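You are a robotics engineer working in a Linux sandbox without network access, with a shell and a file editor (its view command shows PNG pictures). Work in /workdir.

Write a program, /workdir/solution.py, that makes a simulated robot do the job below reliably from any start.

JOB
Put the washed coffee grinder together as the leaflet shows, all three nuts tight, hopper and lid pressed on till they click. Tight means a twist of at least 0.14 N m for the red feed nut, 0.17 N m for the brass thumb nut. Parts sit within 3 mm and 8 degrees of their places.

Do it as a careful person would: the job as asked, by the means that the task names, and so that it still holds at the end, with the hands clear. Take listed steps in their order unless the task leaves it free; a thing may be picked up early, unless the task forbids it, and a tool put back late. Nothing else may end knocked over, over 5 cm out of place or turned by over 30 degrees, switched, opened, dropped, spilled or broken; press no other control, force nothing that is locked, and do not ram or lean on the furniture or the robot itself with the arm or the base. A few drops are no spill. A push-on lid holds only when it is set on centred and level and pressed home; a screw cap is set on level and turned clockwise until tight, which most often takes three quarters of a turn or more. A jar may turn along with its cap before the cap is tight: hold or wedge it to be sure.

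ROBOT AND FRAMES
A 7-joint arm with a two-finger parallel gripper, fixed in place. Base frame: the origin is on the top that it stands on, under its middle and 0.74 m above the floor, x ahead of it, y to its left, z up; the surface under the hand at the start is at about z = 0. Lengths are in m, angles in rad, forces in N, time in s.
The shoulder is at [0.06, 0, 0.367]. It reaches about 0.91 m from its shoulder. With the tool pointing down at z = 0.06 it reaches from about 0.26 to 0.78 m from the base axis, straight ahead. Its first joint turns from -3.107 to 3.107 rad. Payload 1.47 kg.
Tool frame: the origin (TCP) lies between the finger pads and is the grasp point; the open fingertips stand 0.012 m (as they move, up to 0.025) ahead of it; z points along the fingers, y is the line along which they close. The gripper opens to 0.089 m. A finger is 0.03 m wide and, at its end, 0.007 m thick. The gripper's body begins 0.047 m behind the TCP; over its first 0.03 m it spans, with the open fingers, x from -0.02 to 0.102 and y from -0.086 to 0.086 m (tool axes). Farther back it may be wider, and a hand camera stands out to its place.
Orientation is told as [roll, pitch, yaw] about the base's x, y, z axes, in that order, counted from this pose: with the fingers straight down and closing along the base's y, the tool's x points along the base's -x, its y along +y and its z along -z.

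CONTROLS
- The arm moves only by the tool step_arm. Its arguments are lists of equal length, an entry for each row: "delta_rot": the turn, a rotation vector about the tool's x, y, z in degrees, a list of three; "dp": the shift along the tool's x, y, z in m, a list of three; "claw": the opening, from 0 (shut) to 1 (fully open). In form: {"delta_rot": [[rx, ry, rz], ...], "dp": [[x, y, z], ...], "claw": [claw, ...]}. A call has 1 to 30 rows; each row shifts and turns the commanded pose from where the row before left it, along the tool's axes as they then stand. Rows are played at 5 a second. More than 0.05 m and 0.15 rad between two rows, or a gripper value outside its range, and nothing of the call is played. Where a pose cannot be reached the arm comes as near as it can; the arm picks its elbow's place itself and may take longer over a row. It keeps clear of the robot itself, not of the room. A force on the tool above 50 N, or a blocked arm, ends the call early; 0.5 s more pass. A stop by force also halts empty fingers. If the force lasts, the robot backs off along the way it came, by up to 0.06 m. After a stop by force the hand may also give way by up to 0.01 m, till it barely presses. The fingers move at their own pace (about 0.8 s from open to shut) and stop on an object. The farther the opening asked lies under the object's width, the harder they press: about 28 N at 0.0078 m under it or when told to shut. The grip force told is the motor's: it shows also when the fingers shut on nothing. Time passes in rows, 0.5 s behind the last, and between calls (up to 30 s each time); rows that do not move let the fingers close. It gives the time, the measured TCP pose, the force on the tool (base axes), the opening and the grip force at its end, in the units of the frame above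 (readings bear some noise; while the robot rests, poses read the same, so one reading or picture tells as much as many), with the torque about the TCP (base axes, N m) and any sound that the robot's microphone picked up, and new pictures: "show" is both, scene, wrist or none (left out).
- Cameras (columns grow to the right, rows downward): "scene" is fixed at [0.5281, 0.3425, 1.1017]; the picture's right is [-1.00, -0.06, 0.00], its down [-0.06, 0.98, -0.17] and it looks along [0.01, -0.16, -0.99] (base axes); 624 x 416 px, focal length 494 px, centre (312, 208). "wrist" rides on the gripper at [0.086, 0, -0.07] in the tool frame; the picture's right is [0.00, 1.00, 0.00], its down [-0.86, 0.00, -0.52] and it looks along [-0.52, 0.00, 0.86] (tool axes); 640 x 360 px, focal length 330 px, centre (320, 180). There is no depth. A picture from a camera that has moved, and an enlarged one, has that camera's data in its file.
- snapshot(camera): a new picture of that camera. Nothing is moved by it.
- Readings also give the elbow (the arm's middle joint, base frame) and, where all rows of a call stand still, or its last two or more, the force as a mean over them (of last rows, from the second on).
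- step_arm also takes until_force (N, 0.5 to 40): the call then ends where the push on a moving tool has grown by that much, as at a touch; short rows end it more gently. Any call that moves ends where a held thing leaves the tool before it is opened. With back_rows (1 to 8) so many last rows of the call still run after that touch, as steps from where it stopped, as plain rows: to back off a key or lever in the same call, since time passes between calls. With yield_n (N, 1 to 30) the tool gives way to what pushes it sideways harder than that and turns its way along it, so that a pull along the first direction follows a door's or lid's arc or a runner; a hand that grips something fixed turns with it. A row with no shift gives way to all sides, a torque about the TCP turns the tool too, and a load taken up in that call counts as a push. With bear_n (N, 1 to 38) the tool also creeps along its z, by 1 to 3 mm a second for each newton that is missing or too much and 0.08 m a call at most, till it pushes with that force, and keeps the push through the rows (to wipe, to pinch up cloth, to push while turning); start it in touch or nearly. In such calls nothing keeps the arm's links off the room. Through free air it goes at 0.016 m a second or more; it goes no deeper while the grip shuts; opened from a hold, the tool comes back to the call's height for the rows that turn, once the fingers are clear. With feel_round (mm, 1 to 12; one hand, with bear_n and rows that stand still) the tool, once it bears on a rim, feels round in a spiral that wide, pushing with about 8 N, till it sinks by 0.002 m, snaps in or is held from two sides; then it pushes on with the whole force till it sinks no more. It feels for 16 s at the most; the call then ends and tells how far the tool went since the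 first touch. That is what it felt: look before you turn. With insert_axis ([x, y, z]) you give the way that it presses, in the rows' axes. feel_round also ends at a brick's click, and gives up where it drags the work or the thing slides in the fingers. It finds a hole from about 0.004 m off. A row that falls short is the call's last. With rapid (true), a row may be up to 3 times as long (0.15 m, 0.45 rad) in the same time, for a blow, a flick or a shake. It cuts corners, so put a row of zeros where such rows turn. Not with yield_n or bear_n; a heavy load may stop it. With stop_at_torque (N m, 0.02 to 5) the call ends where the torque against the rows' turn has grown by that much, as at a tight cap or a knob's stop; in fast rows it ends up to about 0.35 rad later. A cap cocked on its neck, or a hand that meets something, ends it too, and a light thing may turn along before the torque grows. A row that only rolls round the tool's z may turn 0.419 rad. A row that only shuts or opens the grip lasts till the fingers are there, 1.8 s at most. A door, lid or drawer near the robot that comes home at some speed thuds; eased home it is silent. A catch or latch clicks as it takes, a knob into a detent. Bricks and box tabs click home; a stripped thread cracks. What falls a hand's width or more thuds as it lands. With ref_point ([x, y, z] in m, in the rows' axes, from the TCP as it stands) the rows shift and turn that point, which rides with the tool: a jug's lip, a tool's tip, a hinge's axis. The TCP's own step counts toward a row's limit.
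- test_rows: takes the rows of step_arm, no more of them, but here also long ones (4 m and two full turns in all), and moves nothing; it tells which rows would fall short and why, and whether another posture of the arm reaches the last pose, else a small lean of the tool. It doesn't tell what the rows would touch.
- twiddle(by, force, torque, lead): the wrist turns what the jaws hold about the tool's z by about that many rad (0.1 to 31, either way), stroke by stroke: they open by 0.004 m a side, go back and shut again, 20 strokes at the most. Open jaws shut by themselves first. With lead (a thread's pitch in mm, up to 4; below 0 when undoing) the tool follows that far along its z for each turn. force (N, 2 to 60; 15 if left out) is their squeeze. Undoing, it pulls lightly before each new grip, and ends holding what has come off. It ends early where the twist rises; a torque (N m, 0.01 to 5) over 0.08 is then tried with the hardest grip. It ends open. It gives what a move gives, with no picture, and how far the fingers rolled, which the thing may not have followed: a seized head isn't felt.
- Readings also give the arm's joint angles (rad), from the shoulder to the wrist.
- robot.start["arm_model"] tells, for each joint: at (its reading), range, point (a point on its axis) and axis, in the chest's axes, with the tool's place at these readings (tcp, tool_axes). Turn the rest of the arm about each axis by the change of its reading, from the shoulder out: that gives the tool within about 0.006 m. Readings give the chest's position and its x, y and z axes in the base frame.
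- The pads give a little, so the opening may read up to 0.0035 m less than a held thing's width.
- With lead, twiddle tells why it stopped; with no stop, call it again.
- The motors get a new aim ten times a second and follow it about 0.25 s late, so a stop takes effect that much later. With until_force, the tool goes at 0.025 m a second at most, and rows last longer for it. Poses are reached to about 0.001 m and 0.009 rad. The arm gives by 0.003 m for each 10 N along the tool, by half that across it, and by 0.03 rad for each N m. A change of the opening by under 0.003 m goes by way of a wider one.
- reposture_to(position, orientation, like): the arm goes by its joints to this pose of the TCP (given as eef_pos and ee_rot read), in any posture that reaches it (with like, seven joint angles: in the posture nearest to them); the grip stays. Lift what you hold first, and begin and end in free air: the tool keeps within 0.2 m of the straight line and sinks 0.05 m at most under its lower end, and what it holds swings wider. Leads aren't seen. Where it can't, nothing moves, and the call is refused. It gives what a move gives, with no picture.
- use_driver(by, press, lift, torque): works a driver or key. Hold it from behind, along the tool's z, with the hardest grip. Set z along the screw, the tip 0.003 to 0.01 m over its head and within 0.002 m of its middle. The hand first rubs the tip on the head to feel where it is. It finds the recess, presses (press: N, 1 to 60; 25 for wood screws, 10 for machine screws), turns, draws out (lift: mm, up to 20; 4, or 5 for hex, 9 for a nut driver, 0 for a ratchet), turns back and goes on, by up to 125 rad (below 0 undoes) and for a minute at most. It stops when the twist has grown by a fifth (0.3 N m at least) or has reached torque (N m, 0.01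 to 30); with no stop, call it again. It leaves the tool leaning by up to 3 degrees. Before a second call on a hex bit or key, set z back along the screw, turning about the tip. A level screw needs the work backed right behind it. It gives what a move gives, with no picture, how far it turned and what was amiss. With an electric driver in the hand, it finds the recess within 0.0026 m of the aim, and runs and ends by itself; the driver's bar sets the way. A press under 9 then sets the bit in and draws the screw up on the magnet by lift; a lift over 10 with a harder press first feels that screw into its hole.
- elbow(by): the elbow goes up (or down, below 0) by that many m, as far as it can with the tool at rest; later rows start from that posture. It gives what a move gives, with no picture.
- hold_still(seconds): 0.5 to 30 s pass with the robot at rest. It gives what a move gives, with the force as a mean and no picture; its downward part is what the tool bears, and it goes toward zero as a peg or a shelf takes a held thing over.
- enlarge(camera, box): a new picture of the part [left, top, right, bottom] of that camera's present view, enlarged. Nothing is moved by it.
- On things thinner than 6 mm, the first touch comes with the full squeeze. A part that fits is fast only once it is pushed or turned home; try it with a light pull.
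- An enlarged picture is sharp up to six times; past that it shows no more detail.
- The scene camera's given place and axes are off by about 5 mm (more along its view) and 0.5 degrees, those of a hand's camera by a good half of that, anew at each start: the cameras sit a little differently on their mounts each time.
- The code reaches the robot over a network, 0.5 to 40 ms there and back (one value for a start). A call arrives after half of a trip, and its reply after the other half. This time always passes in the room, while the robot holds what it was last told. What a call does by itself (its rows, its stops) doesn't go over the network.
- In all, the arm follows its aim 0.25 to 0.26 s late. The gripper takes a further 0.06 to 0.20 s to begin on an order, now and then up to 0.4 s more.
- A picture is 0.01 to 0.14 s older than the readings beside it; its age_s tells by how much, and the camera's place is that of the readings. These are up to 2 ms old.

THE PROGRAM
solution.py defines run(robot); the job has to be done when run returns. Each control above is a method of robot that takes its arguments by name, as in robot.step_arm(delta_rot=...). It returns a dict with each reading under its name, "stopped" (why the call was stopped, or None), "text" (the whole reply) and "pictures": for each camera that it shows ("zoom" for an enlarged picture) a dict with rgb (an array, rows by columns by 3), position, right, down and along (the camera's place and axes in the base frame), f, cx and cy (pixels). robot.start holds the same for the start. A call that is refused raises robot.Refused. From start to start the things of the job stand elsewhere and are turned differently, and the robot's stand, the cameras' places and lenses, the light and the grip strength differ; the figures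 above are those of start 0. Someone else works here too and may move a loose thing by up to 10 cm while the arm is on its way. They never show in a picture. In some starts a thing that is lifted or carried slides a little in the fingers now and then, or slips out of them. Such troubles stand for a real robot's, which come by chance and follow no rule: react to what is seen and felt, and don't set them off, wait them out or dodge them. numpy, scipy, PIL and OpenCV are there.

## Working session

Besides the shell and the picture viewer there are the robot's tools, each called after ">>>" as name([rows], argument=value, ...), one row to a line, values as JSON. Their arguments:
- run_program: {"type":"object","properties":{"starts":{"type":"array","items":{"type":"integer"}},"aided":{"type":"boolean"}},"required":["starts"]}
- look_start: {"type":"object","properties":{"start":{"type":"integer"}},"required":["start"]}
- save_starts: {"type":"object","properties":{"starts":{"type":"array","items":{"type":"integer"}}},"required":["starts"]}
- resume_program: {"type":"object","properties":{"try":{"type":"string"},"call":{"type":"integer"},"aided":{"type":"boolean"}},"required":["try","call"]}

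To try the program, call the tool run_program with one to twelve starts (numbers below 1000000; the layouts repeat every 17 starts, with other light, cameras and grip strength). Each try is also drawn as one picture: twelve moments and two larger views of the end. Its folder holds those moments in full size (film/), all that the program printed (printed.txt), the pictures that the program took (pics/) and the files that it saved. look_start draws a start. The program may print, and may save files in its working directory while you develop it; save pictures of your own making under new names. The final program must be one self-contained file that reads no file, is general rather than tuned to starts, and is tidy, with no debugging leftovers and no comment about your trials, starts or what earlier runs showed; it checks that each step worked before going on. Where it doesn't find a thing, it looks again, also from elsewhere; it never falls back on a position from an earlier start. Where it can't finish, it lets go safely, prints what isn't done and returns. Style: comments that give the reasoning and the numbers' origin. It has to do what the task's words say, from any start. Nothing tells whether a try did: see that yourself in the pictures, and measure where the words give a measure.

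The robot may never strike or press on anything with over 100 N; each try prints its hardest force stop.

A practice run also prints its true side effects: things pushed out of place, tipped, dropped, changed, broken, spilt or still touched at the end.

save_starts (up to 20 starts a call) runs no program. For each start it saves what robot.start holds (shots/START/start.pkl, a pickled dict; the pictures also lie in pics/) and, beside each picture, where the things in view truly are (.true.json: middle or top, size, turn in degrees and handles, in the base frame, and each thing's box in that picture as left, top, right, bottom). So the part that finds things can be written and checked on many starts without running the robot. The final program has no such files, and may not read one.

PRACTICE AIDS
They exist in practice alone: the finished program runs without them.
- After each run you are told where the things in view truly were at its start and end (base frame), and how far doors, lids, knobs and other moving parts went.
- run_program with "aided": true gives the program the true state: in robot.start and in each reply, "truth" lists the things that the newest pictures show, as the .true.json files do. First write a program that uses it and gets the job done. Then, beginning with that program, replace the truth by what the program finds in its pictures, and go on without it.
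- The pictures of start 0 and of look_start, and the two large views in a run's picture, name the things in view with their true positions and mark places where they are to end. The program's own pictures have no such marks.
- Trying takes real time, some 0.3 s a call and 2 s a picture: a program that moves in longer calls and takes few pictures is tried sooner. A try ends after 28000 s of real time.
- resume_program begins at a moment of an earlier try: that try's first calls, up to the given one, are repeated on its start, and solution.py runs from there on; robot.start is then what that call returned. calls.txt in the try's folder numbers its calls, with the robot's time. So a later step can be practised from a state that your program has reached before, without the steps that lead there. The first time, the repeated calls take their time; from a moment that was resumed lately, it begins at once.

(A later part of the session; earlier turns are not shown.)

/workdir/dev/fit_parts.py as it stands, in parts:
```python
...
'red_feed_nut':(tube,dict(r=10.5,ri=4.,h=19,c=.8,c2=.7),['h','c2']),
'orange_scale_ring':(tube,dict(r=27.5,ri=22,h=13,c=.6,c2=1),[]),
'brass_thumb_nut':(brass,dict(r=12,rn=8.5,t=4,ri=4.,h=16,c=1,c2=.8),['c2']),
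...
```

View /tmp/a.png

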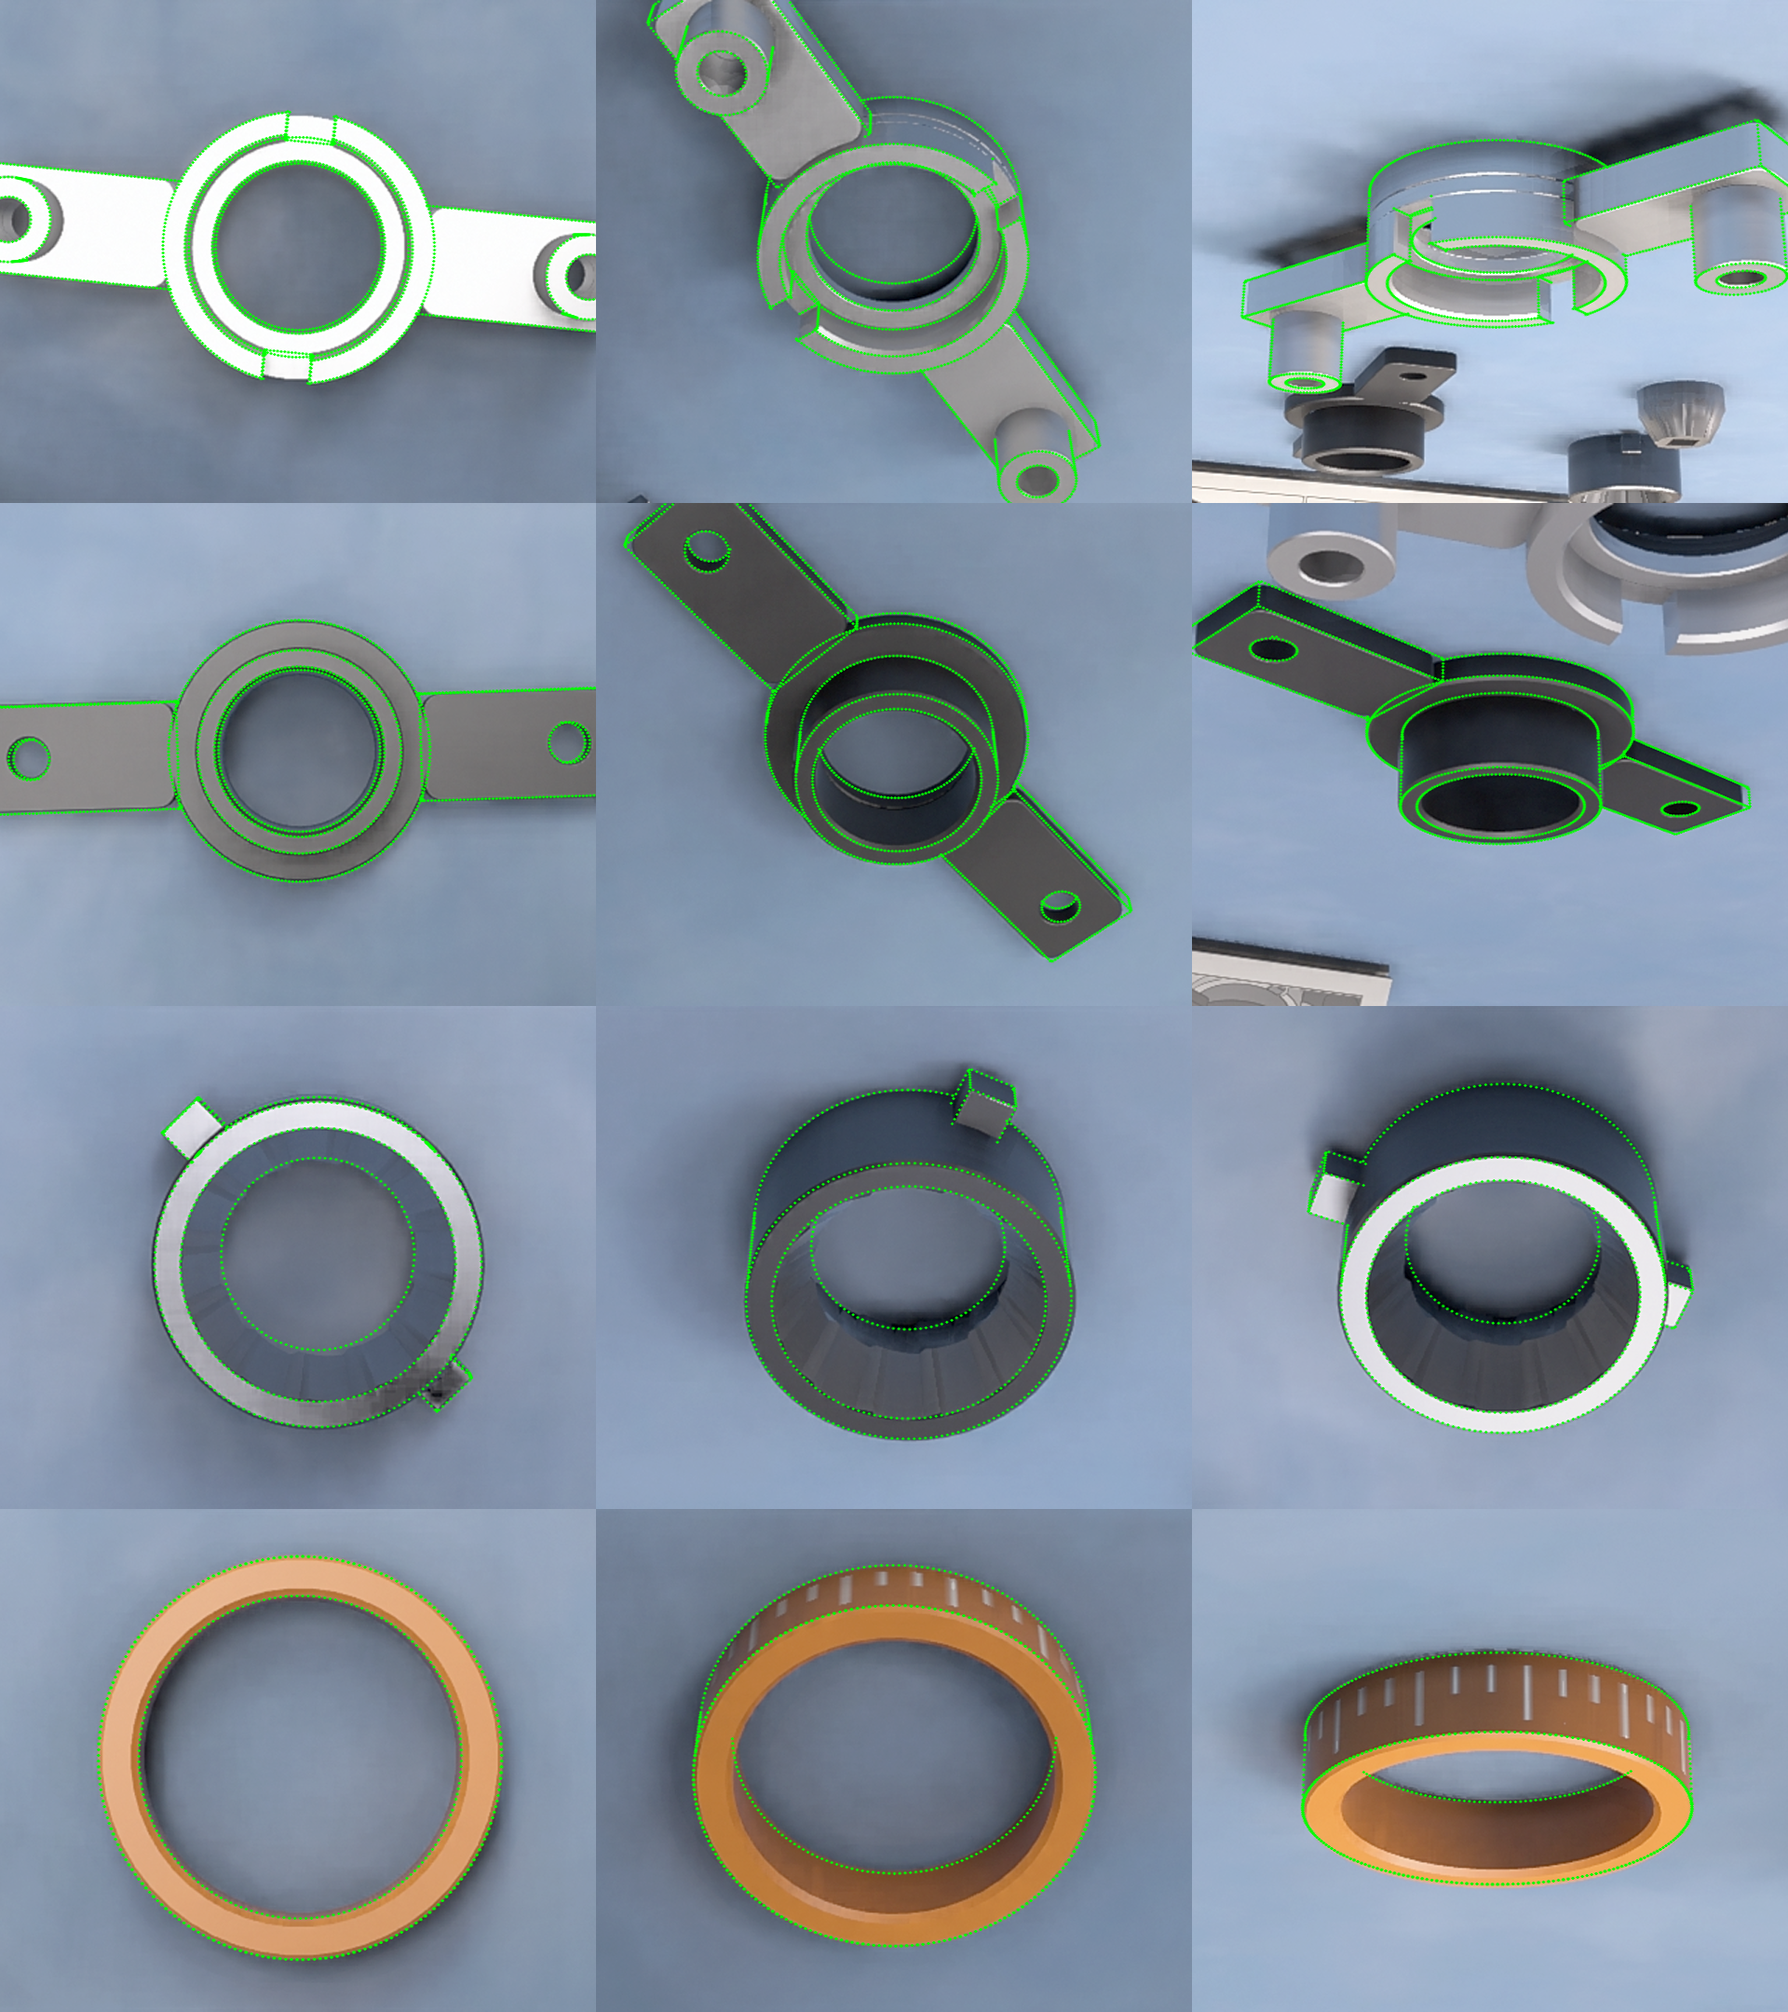

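```bash
cd /workdir; export OMP_NUM_THREADS=1 MODE=eef; sed -i "s/dict(r=27.5,ri=22,h=13,c=.6,c2=1),\[\]/dict(r=28,ri=22.3,h=13,c=.7,c2=1.1),['h','c','c2']/" dev/fit_parts.py; python3 dev/fit_parts.py grounds_chute; cp /tmp/a.png /tmp/b.png; python3 dev/fit_parts.py grinder_lid bean_hopper orange_scale_ring
```

```text
grounds_chute {0: [409.0, -41.0, 111.0], 15: [429.0, 14.0, -49.0], 6: [350.0, -357.0, -107.0]}
median px [0.341 0.818 0.449 0.352 0.692 0.483 0.601 0.637 0.548]
y0=18.25(1.07) f0=18.03(0.01) h=32.21(0.01) y1=-1.63(1.07) y2=-19.64(1.07) z2=14.14(0.02) y3=-13.72(1.07) y4=4.30(1.07) f1=20.90(0.01) y5=2.43(1.07) z5=0.34(0.06) wi=11.12(0.01) w=13.82(0.00) tw=11.93(0.01) t0=11.84(1.07) t1=16.70(1.07) o0.0=408.61(0.99) o0.1=-41.10(0.39) o0.2=111.37(0.03) o6.0=350.55(1.02) o6.1=-357.11(0.31) o6.2=-107.08(0.03) o15.0=430.04(0.80) o15.1=13.61(0.70) o15.2=-48.67(0.01)
grinder_lid {0: [294.0, 217.0, -6.0], 15: [212.0, 4.0, -173.0]}
median px [0.254 0.329]
rp=22.90(0.05) z0=7.20(0.03) r=28.96(0.01) z1=11.02(0.03) k0=7.95(0.39) z2=12.00(3.51) k1=9.30(0.02) zk=24.18(0.03) k2=7.54(0.02) h=26.02(0.03) o0.0=293.90(0.01) o0.1=217.23(0.02) o0.2=-6.00(3.54) o15.0=212.35(0.03) o15.1=3.20(0.09) o15.2=-173.01(3.54)
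bean_hopper {0: [203.0, 299.0, -81.0], 15: [500.0, -9.0, -39.0]}
median px [0.215 0.242]
ni=13.58(0.01) n=17.38(0.06) f=22.34(0.04) z1=10.07(0.07) r=28.33(0.01) h=64.74(0.07) ri=25.25(0.01) o0.0=205.35(0.03) o0.1=297.61(0.03) o0.2=-81.07(3.54) o15.0=499.64(0.01) o15.1=-9.51(0.01) o15.2=-38.97(3.54)
orange_scale_ring {0: [444.0, -115.0, -146.0], 15: [320.0, -141.0, 7.0]}
median px [0.16  0.847 0.274]
r=28.01(0.00) ri=22.33(0.01) o0.0=443.65(0.01) o0.1=-115.18(0.01) o0.2=-146.01(3.54) o15.0=319.80(0.01) o15.1=-141.14(0.01) o15.2=7.00(3.54)
```

View /tmp/b.png

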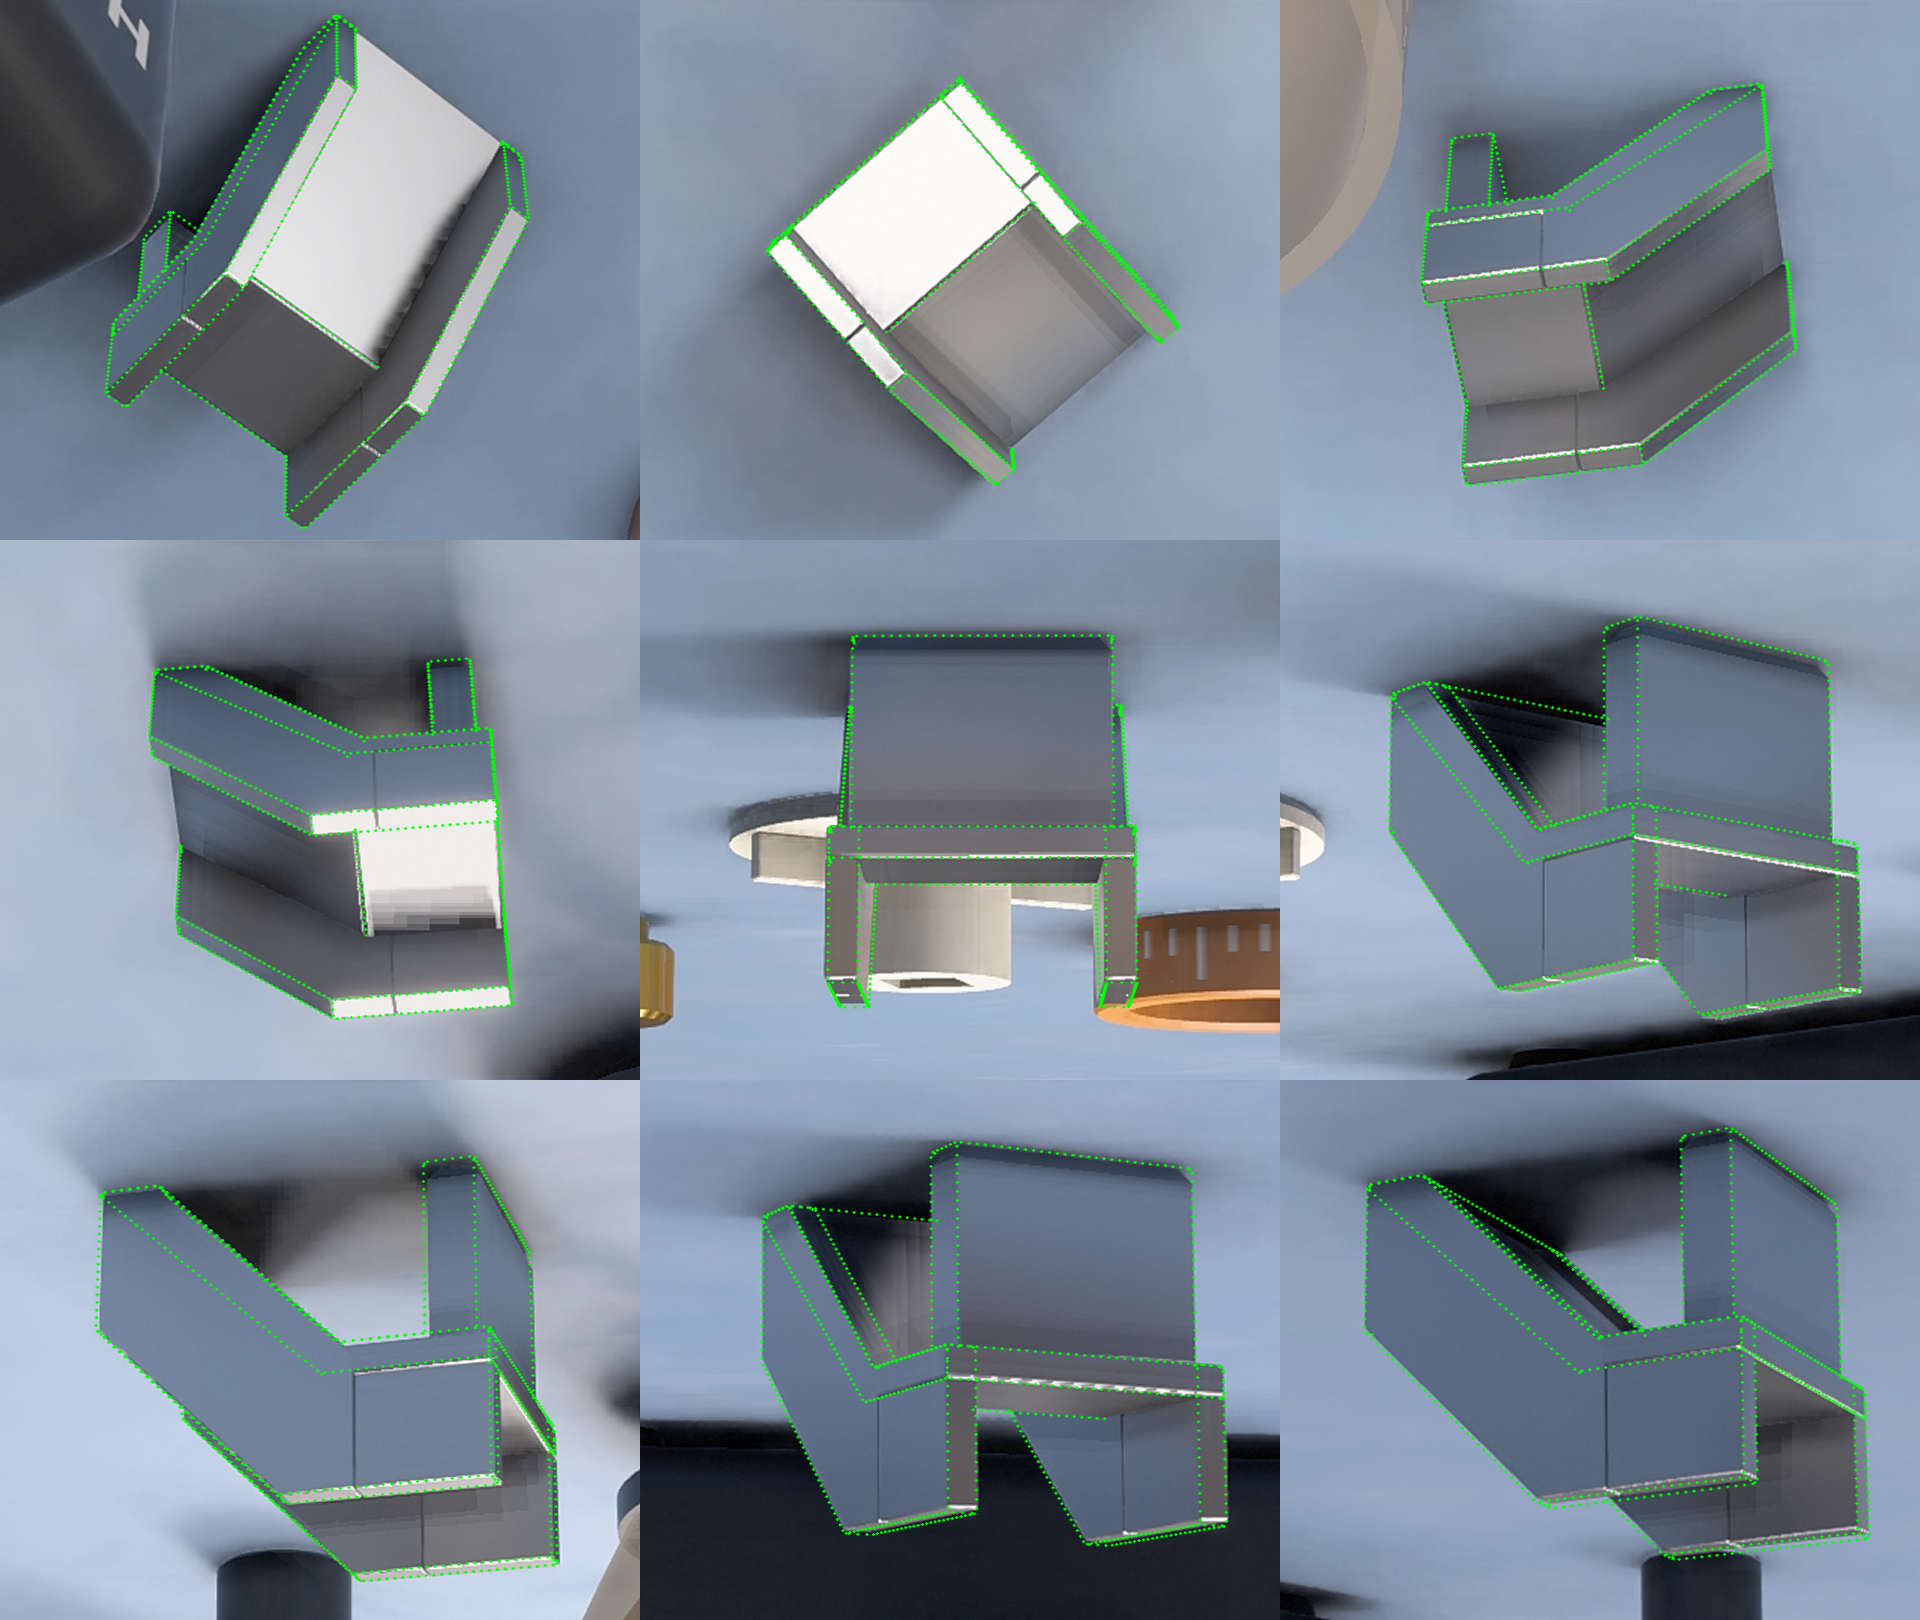

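View /tmp/a.png

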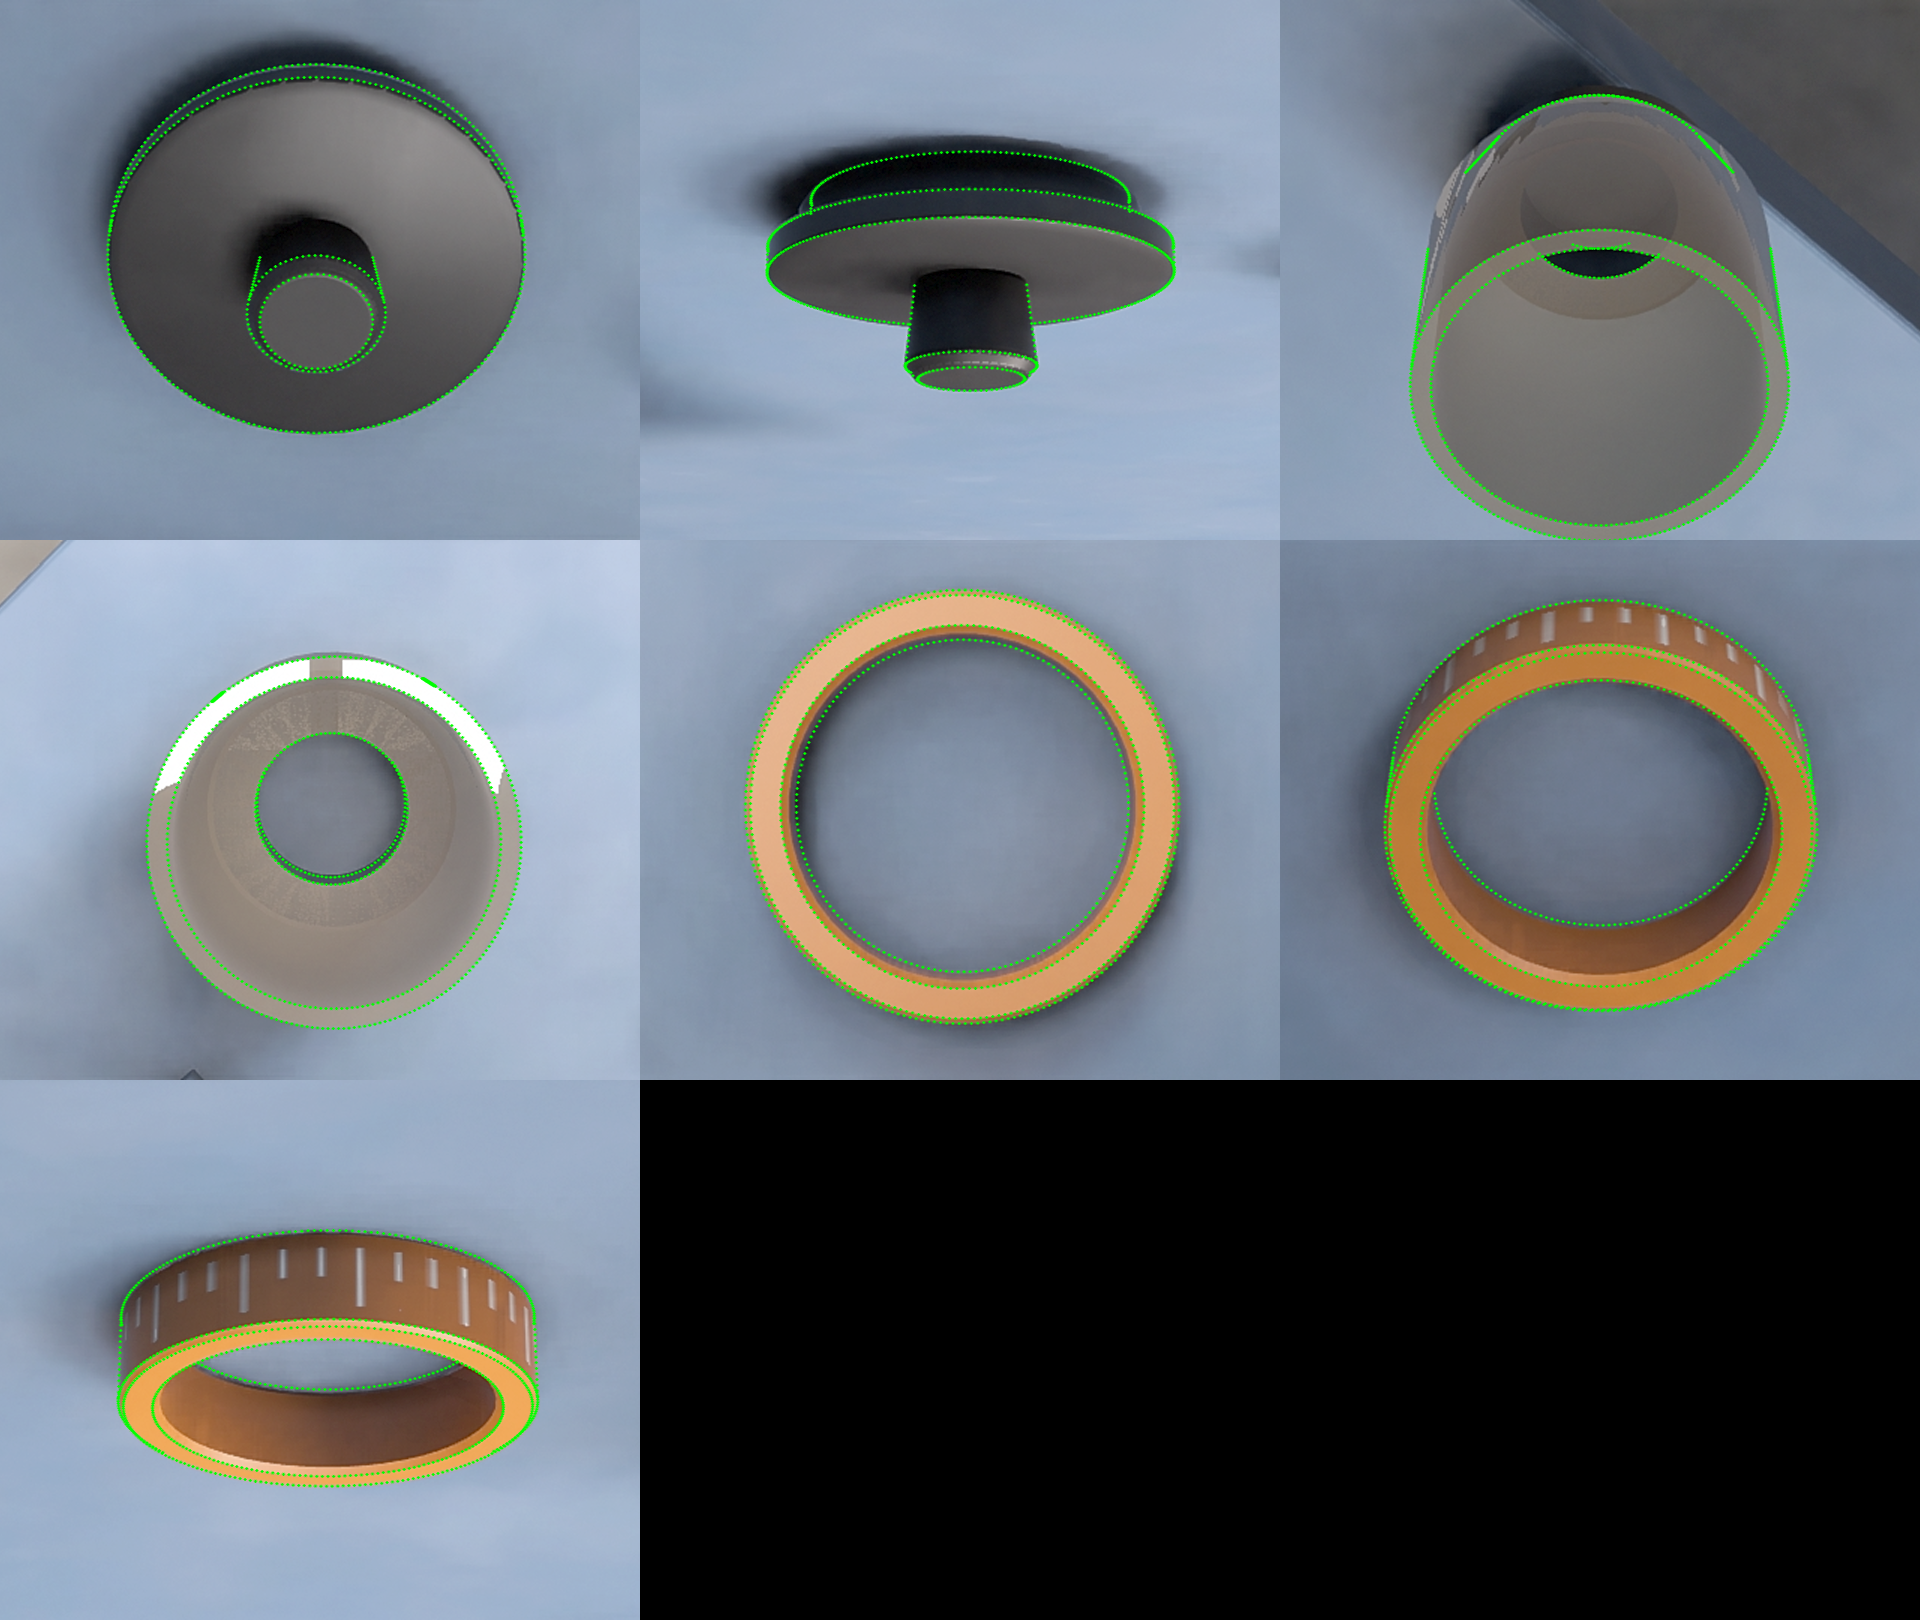

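```bash
cd /workdir; ls; ls src dev runs; cat src/a_head.py src/b_shapes.py
```

```text
dev
mont.py
pics
runs
shots
solution.py
src
start0
dev:
base0.py
fit_base.py
fit_base2.py
fit_base3.py
fit_base4.py
fit_base5.py
fit_parts.py
shapefit.py

runs:
002_start9
003_start0
004_start0
005_start15
005_start6
006_start0
006_start15
006_start6

src:
a_head.py
b_shapes.py
"""Assembles the coffee grinder in the order of its leaflet."""
import itertools

import cv2
import numpy as np
from scipy.optimize import linear_sum_assignment
from scipy.spatial.transform import Rotation

MM = 1e-3
UP = np.array([0.0, 0.0, 1.0])
DOWN = np.diag([-1.0, 1.0, -1.0])  # tool axes at roll = pitch = yaw = 0


# ------------------------------------------------------------------ poses

def rot(vector):
    return Rotation.from_rotvec(vector).as_matrix()


def rotvec(matrix):
    return Rotation.from_matrix(matrix[:3, :3]).as_rotvec()


def pose(place=(0, 0, 0), axes=np.eye(3)):
    T = np.eye(4)
    T[:3, :3], T[:3, 3] = axes, place
    return T


def flat(x, y, yaw=0.0, z=0.0):
    """The pose of something that stands upright."""
    return pose((x, y, z), rot(UP * yaw))


def inv(T):
    return pose(-T[:3, :3].T @ T[:3, 3], T[:3, :3].T)


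def apply(T, points):
    return np.asarray(points) @ T[:3, :3].T + T[:3, 3]


def shifted(T, by):
    return pose(T[:3, 3] + by, T[:3, :3])


def yaw_of(T):
    return np.arctan2(T[1, 0], T[0, 0])


def wrap(angle, period=2 * np.pi):
    return (angle + period / 2) % period - period / 2


def norm(v):
    return float(np.linalg.norm(v))


# ----------------------------------------------------------------- shapes

class Outline:
    """A polygon (mm) with a fast test for points well inside it."""
    CELL = 0.1

    def __init__(self, corners):
        self.corners = np.array(corners, float)
        self.mask = None

    def contains(self, u, v, grow):
        if self.mask is None:
            self.origin = self.corners.min(0) - 1
            cells = (self.corners - self.origin) / self.CELL
            mask = np.zeros(cells.max(0).astype(int)[::-1] + 11, np.uint8)
            cv2.fillPoly(mask, [np.round(cells).astype(np.int32)], 1)
            change = cv2.dilate if grow else cv2.erode
            self.mask = change(mask, np.ones((5, 5), np.uint8)).astype(bool)
        h, w = self.mask.shape
        col = np.clip((u - self.origin[0]) / self.CELL + 0.5, 0, w - 1).astype(int)
        row = np.clip((v - self.origin[1]) / self.CELL + 0.5, 0, h - 1).astype(int)
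        return self.mask[row, col]


def line(a, b, step):
    """Points along a straight edge, each with the edge's direction."""
    a, b = np.asarray(a, float), np.asarray(b, float)
    length = norm(b - a)
    n = int(length / step + 0.37)
    along = (np.arange(n) + 0.5) / max(n, 1)
    return np.hstack([a + np.outer(along, b - a),
                      np.tile((b - a) / max(length, 1e-9), (n, 1))])


class Lathe:
    """A profile of (radius, height) points, turned about an upright axis.
    A point with a third entry is a corner too soft to show as an edge."""

    def __init__(self, profile, x=0.0, cut=False):
        self.sharp = [p for p in profile if len(p) == 2 and p[0] > 0]
        self.profile = np.array([p[:2] for p in profile], float)
        self.outline = Outline([(r if r > 0 else -1, z) for r, z in self.profile])
        self.x, self.cut = x, cut

    def contains(self, p):
        return self.outline.contains(np.hypot(p[..., 0] - self.x, p[..., 1]),
                                     p[..., 2], self.cut)

    def edges(self, eye, step):
        found = []
        for r, z in self.sharp:
            n = max(20, int(2 * np.pi * r / step + 0.37))
            a = np.arange(n) * 2 * np.pi / n
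            c, s = np.cos(a), np.sin(a)
            found.append(np.c_[r * c + self.x, r * s, np.full(n, z), -s, c, np.zeros(n)])
        # Where the line of sight grazes a wall, the wall shows an edge too.
        away = np.hypot(eye[0] - self.x, eye[1]) + 1e-9
        bearing = np.arctan2(eye[1], eye[0] - self.x)
        for (r0, z0), (r1, z1) in zip(self.profile, self.profile[1:]):
            if z1 - z0 > 1.5 and r0 > 0 and not self.cut:
                cosine = (r0 + (r1 - r0) / (z1 - z0) * (eye[2] - z0)) / away
                if abs(cosine) < 0.98:
                    for a in bearing + np.array([1, -1]) * np.arccos(cosine):
                        c, s = np.cos(a), np.sin(a)
                        found.append(line((r0 * c + self.x, r0 * s, z0),
                                          (r1 * c + self.x, r1 * s, z1), step))
        return found


class Prism:
    """An outline drawn out from lo to hi: upward, or along x for a (y, z) one."""

    def __init__(self, corners, lo, hi, along_x=False, cut=False):
        self.outline, self.lo, self.hi, self.cut = Outline(corners), lo, hi, cut
        self.order = [1, 2, 0] if along_x else [0, 1, 2]

    def contains(self, p):
        u, v, w = (p[..., i] for i in self.order)
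        slack = 0.2 if self.cut else -0.2
        return ((w > self.lo - slack) & (w < self.hi + slack)
                & self.outline.contains(u, v, self.cut))

    def edges(self, eye, step):
        back, found = np.argsort(self.order), []
        corners = self.outline.corners
        for a, b in zip(corners, np.roll(corners, 1, 0)):
            for p, q in ((np.r_[a, self.lo], np.r_[b, self.lo]),
                         (np.r_[a, self.hi], np.r_[b, self.hi]),
                         (np.r_[a, self.lo], np.r_[a, self.hi])):
                found.append(line(p[back], q[back], step))
        return found


def box(x0, x1, y0, y1, z0, z1, cut=False):
    return Prism([(x0, y0), (x1, y0), (x1, y1), (x0, y1)], z0, z1, cut=cut)


class Shape:
    """Solids and cuts, given in mm; the methods speak metres."""

    def __init__(self, *solids):
        self.solids = solids
        corners = np.vstack([e for s in solids if not s.cut
                             for e in s.edges(np.array([1e3, 0, 0]), 2.0)])[:, :3]
        self.lo, self.hi = corners.min(0) - 1, corners.max(0) + 1
        self.height = corners[:, 2].max() * MM
        self.radius = np.hypot(corners[:, 0], corners[:, 1]).max() * MM
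        self.points = corners * MM

    def contains(self, p):
        inside = np.zeros(p.shape[:-1], bool)
        for s in self.solids:
            inside = inside & ~s.contains(p) if s.cut else inside | s.contains(p)
        return inside

    def hides(self, points, eye):
        """Which of the points have the shape between them and the eye."""
        p, ray = points / MM, eye / MM - points / MM
        ray /= np.linalg.norm(ray, axis=1, keepdims=True)
        safe = np.where(np.abs(ray) < 1e-9, 1e-9, ray)
        t0, t1 = (self.lo - p) / safe, (self.hi - p) / safe
        near = np.maximum(np.minimum(t0, t1).max(1), 0.4)
        far = np.maximum(t0, t1).min(1)
        hidden, meets = np.zeros(len(p), bool), far > near
        if meets.any():
            t = near[meets, None] + (far - near)[meets, None] * np.linspace(0, 1, 36) ** 1.5
            hidden[meets] = self.contains(p[meets, None] + t[..., None] * ray[meets, None]).any(1)
        return hidden

    def edges(self, eye, step):
        """Points and directions of the edges that show from the eye."""
        e = np.vstack([e for s in self.solids for e in s.edges(eye / MM, step / MM)])
        # A true edge has the solid right beside it, which a cut's need not.
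        around = 0.7 * np.array(list(itertools.product((-1, 1), repeat=3)))
        e = e[self.contains(e[:, None, :3] + around).any(1)]
        e = e[~self.hides(e[:, :3] * MM, eye)]
        return e[:, :3] * MM, e[:, 3:]
```

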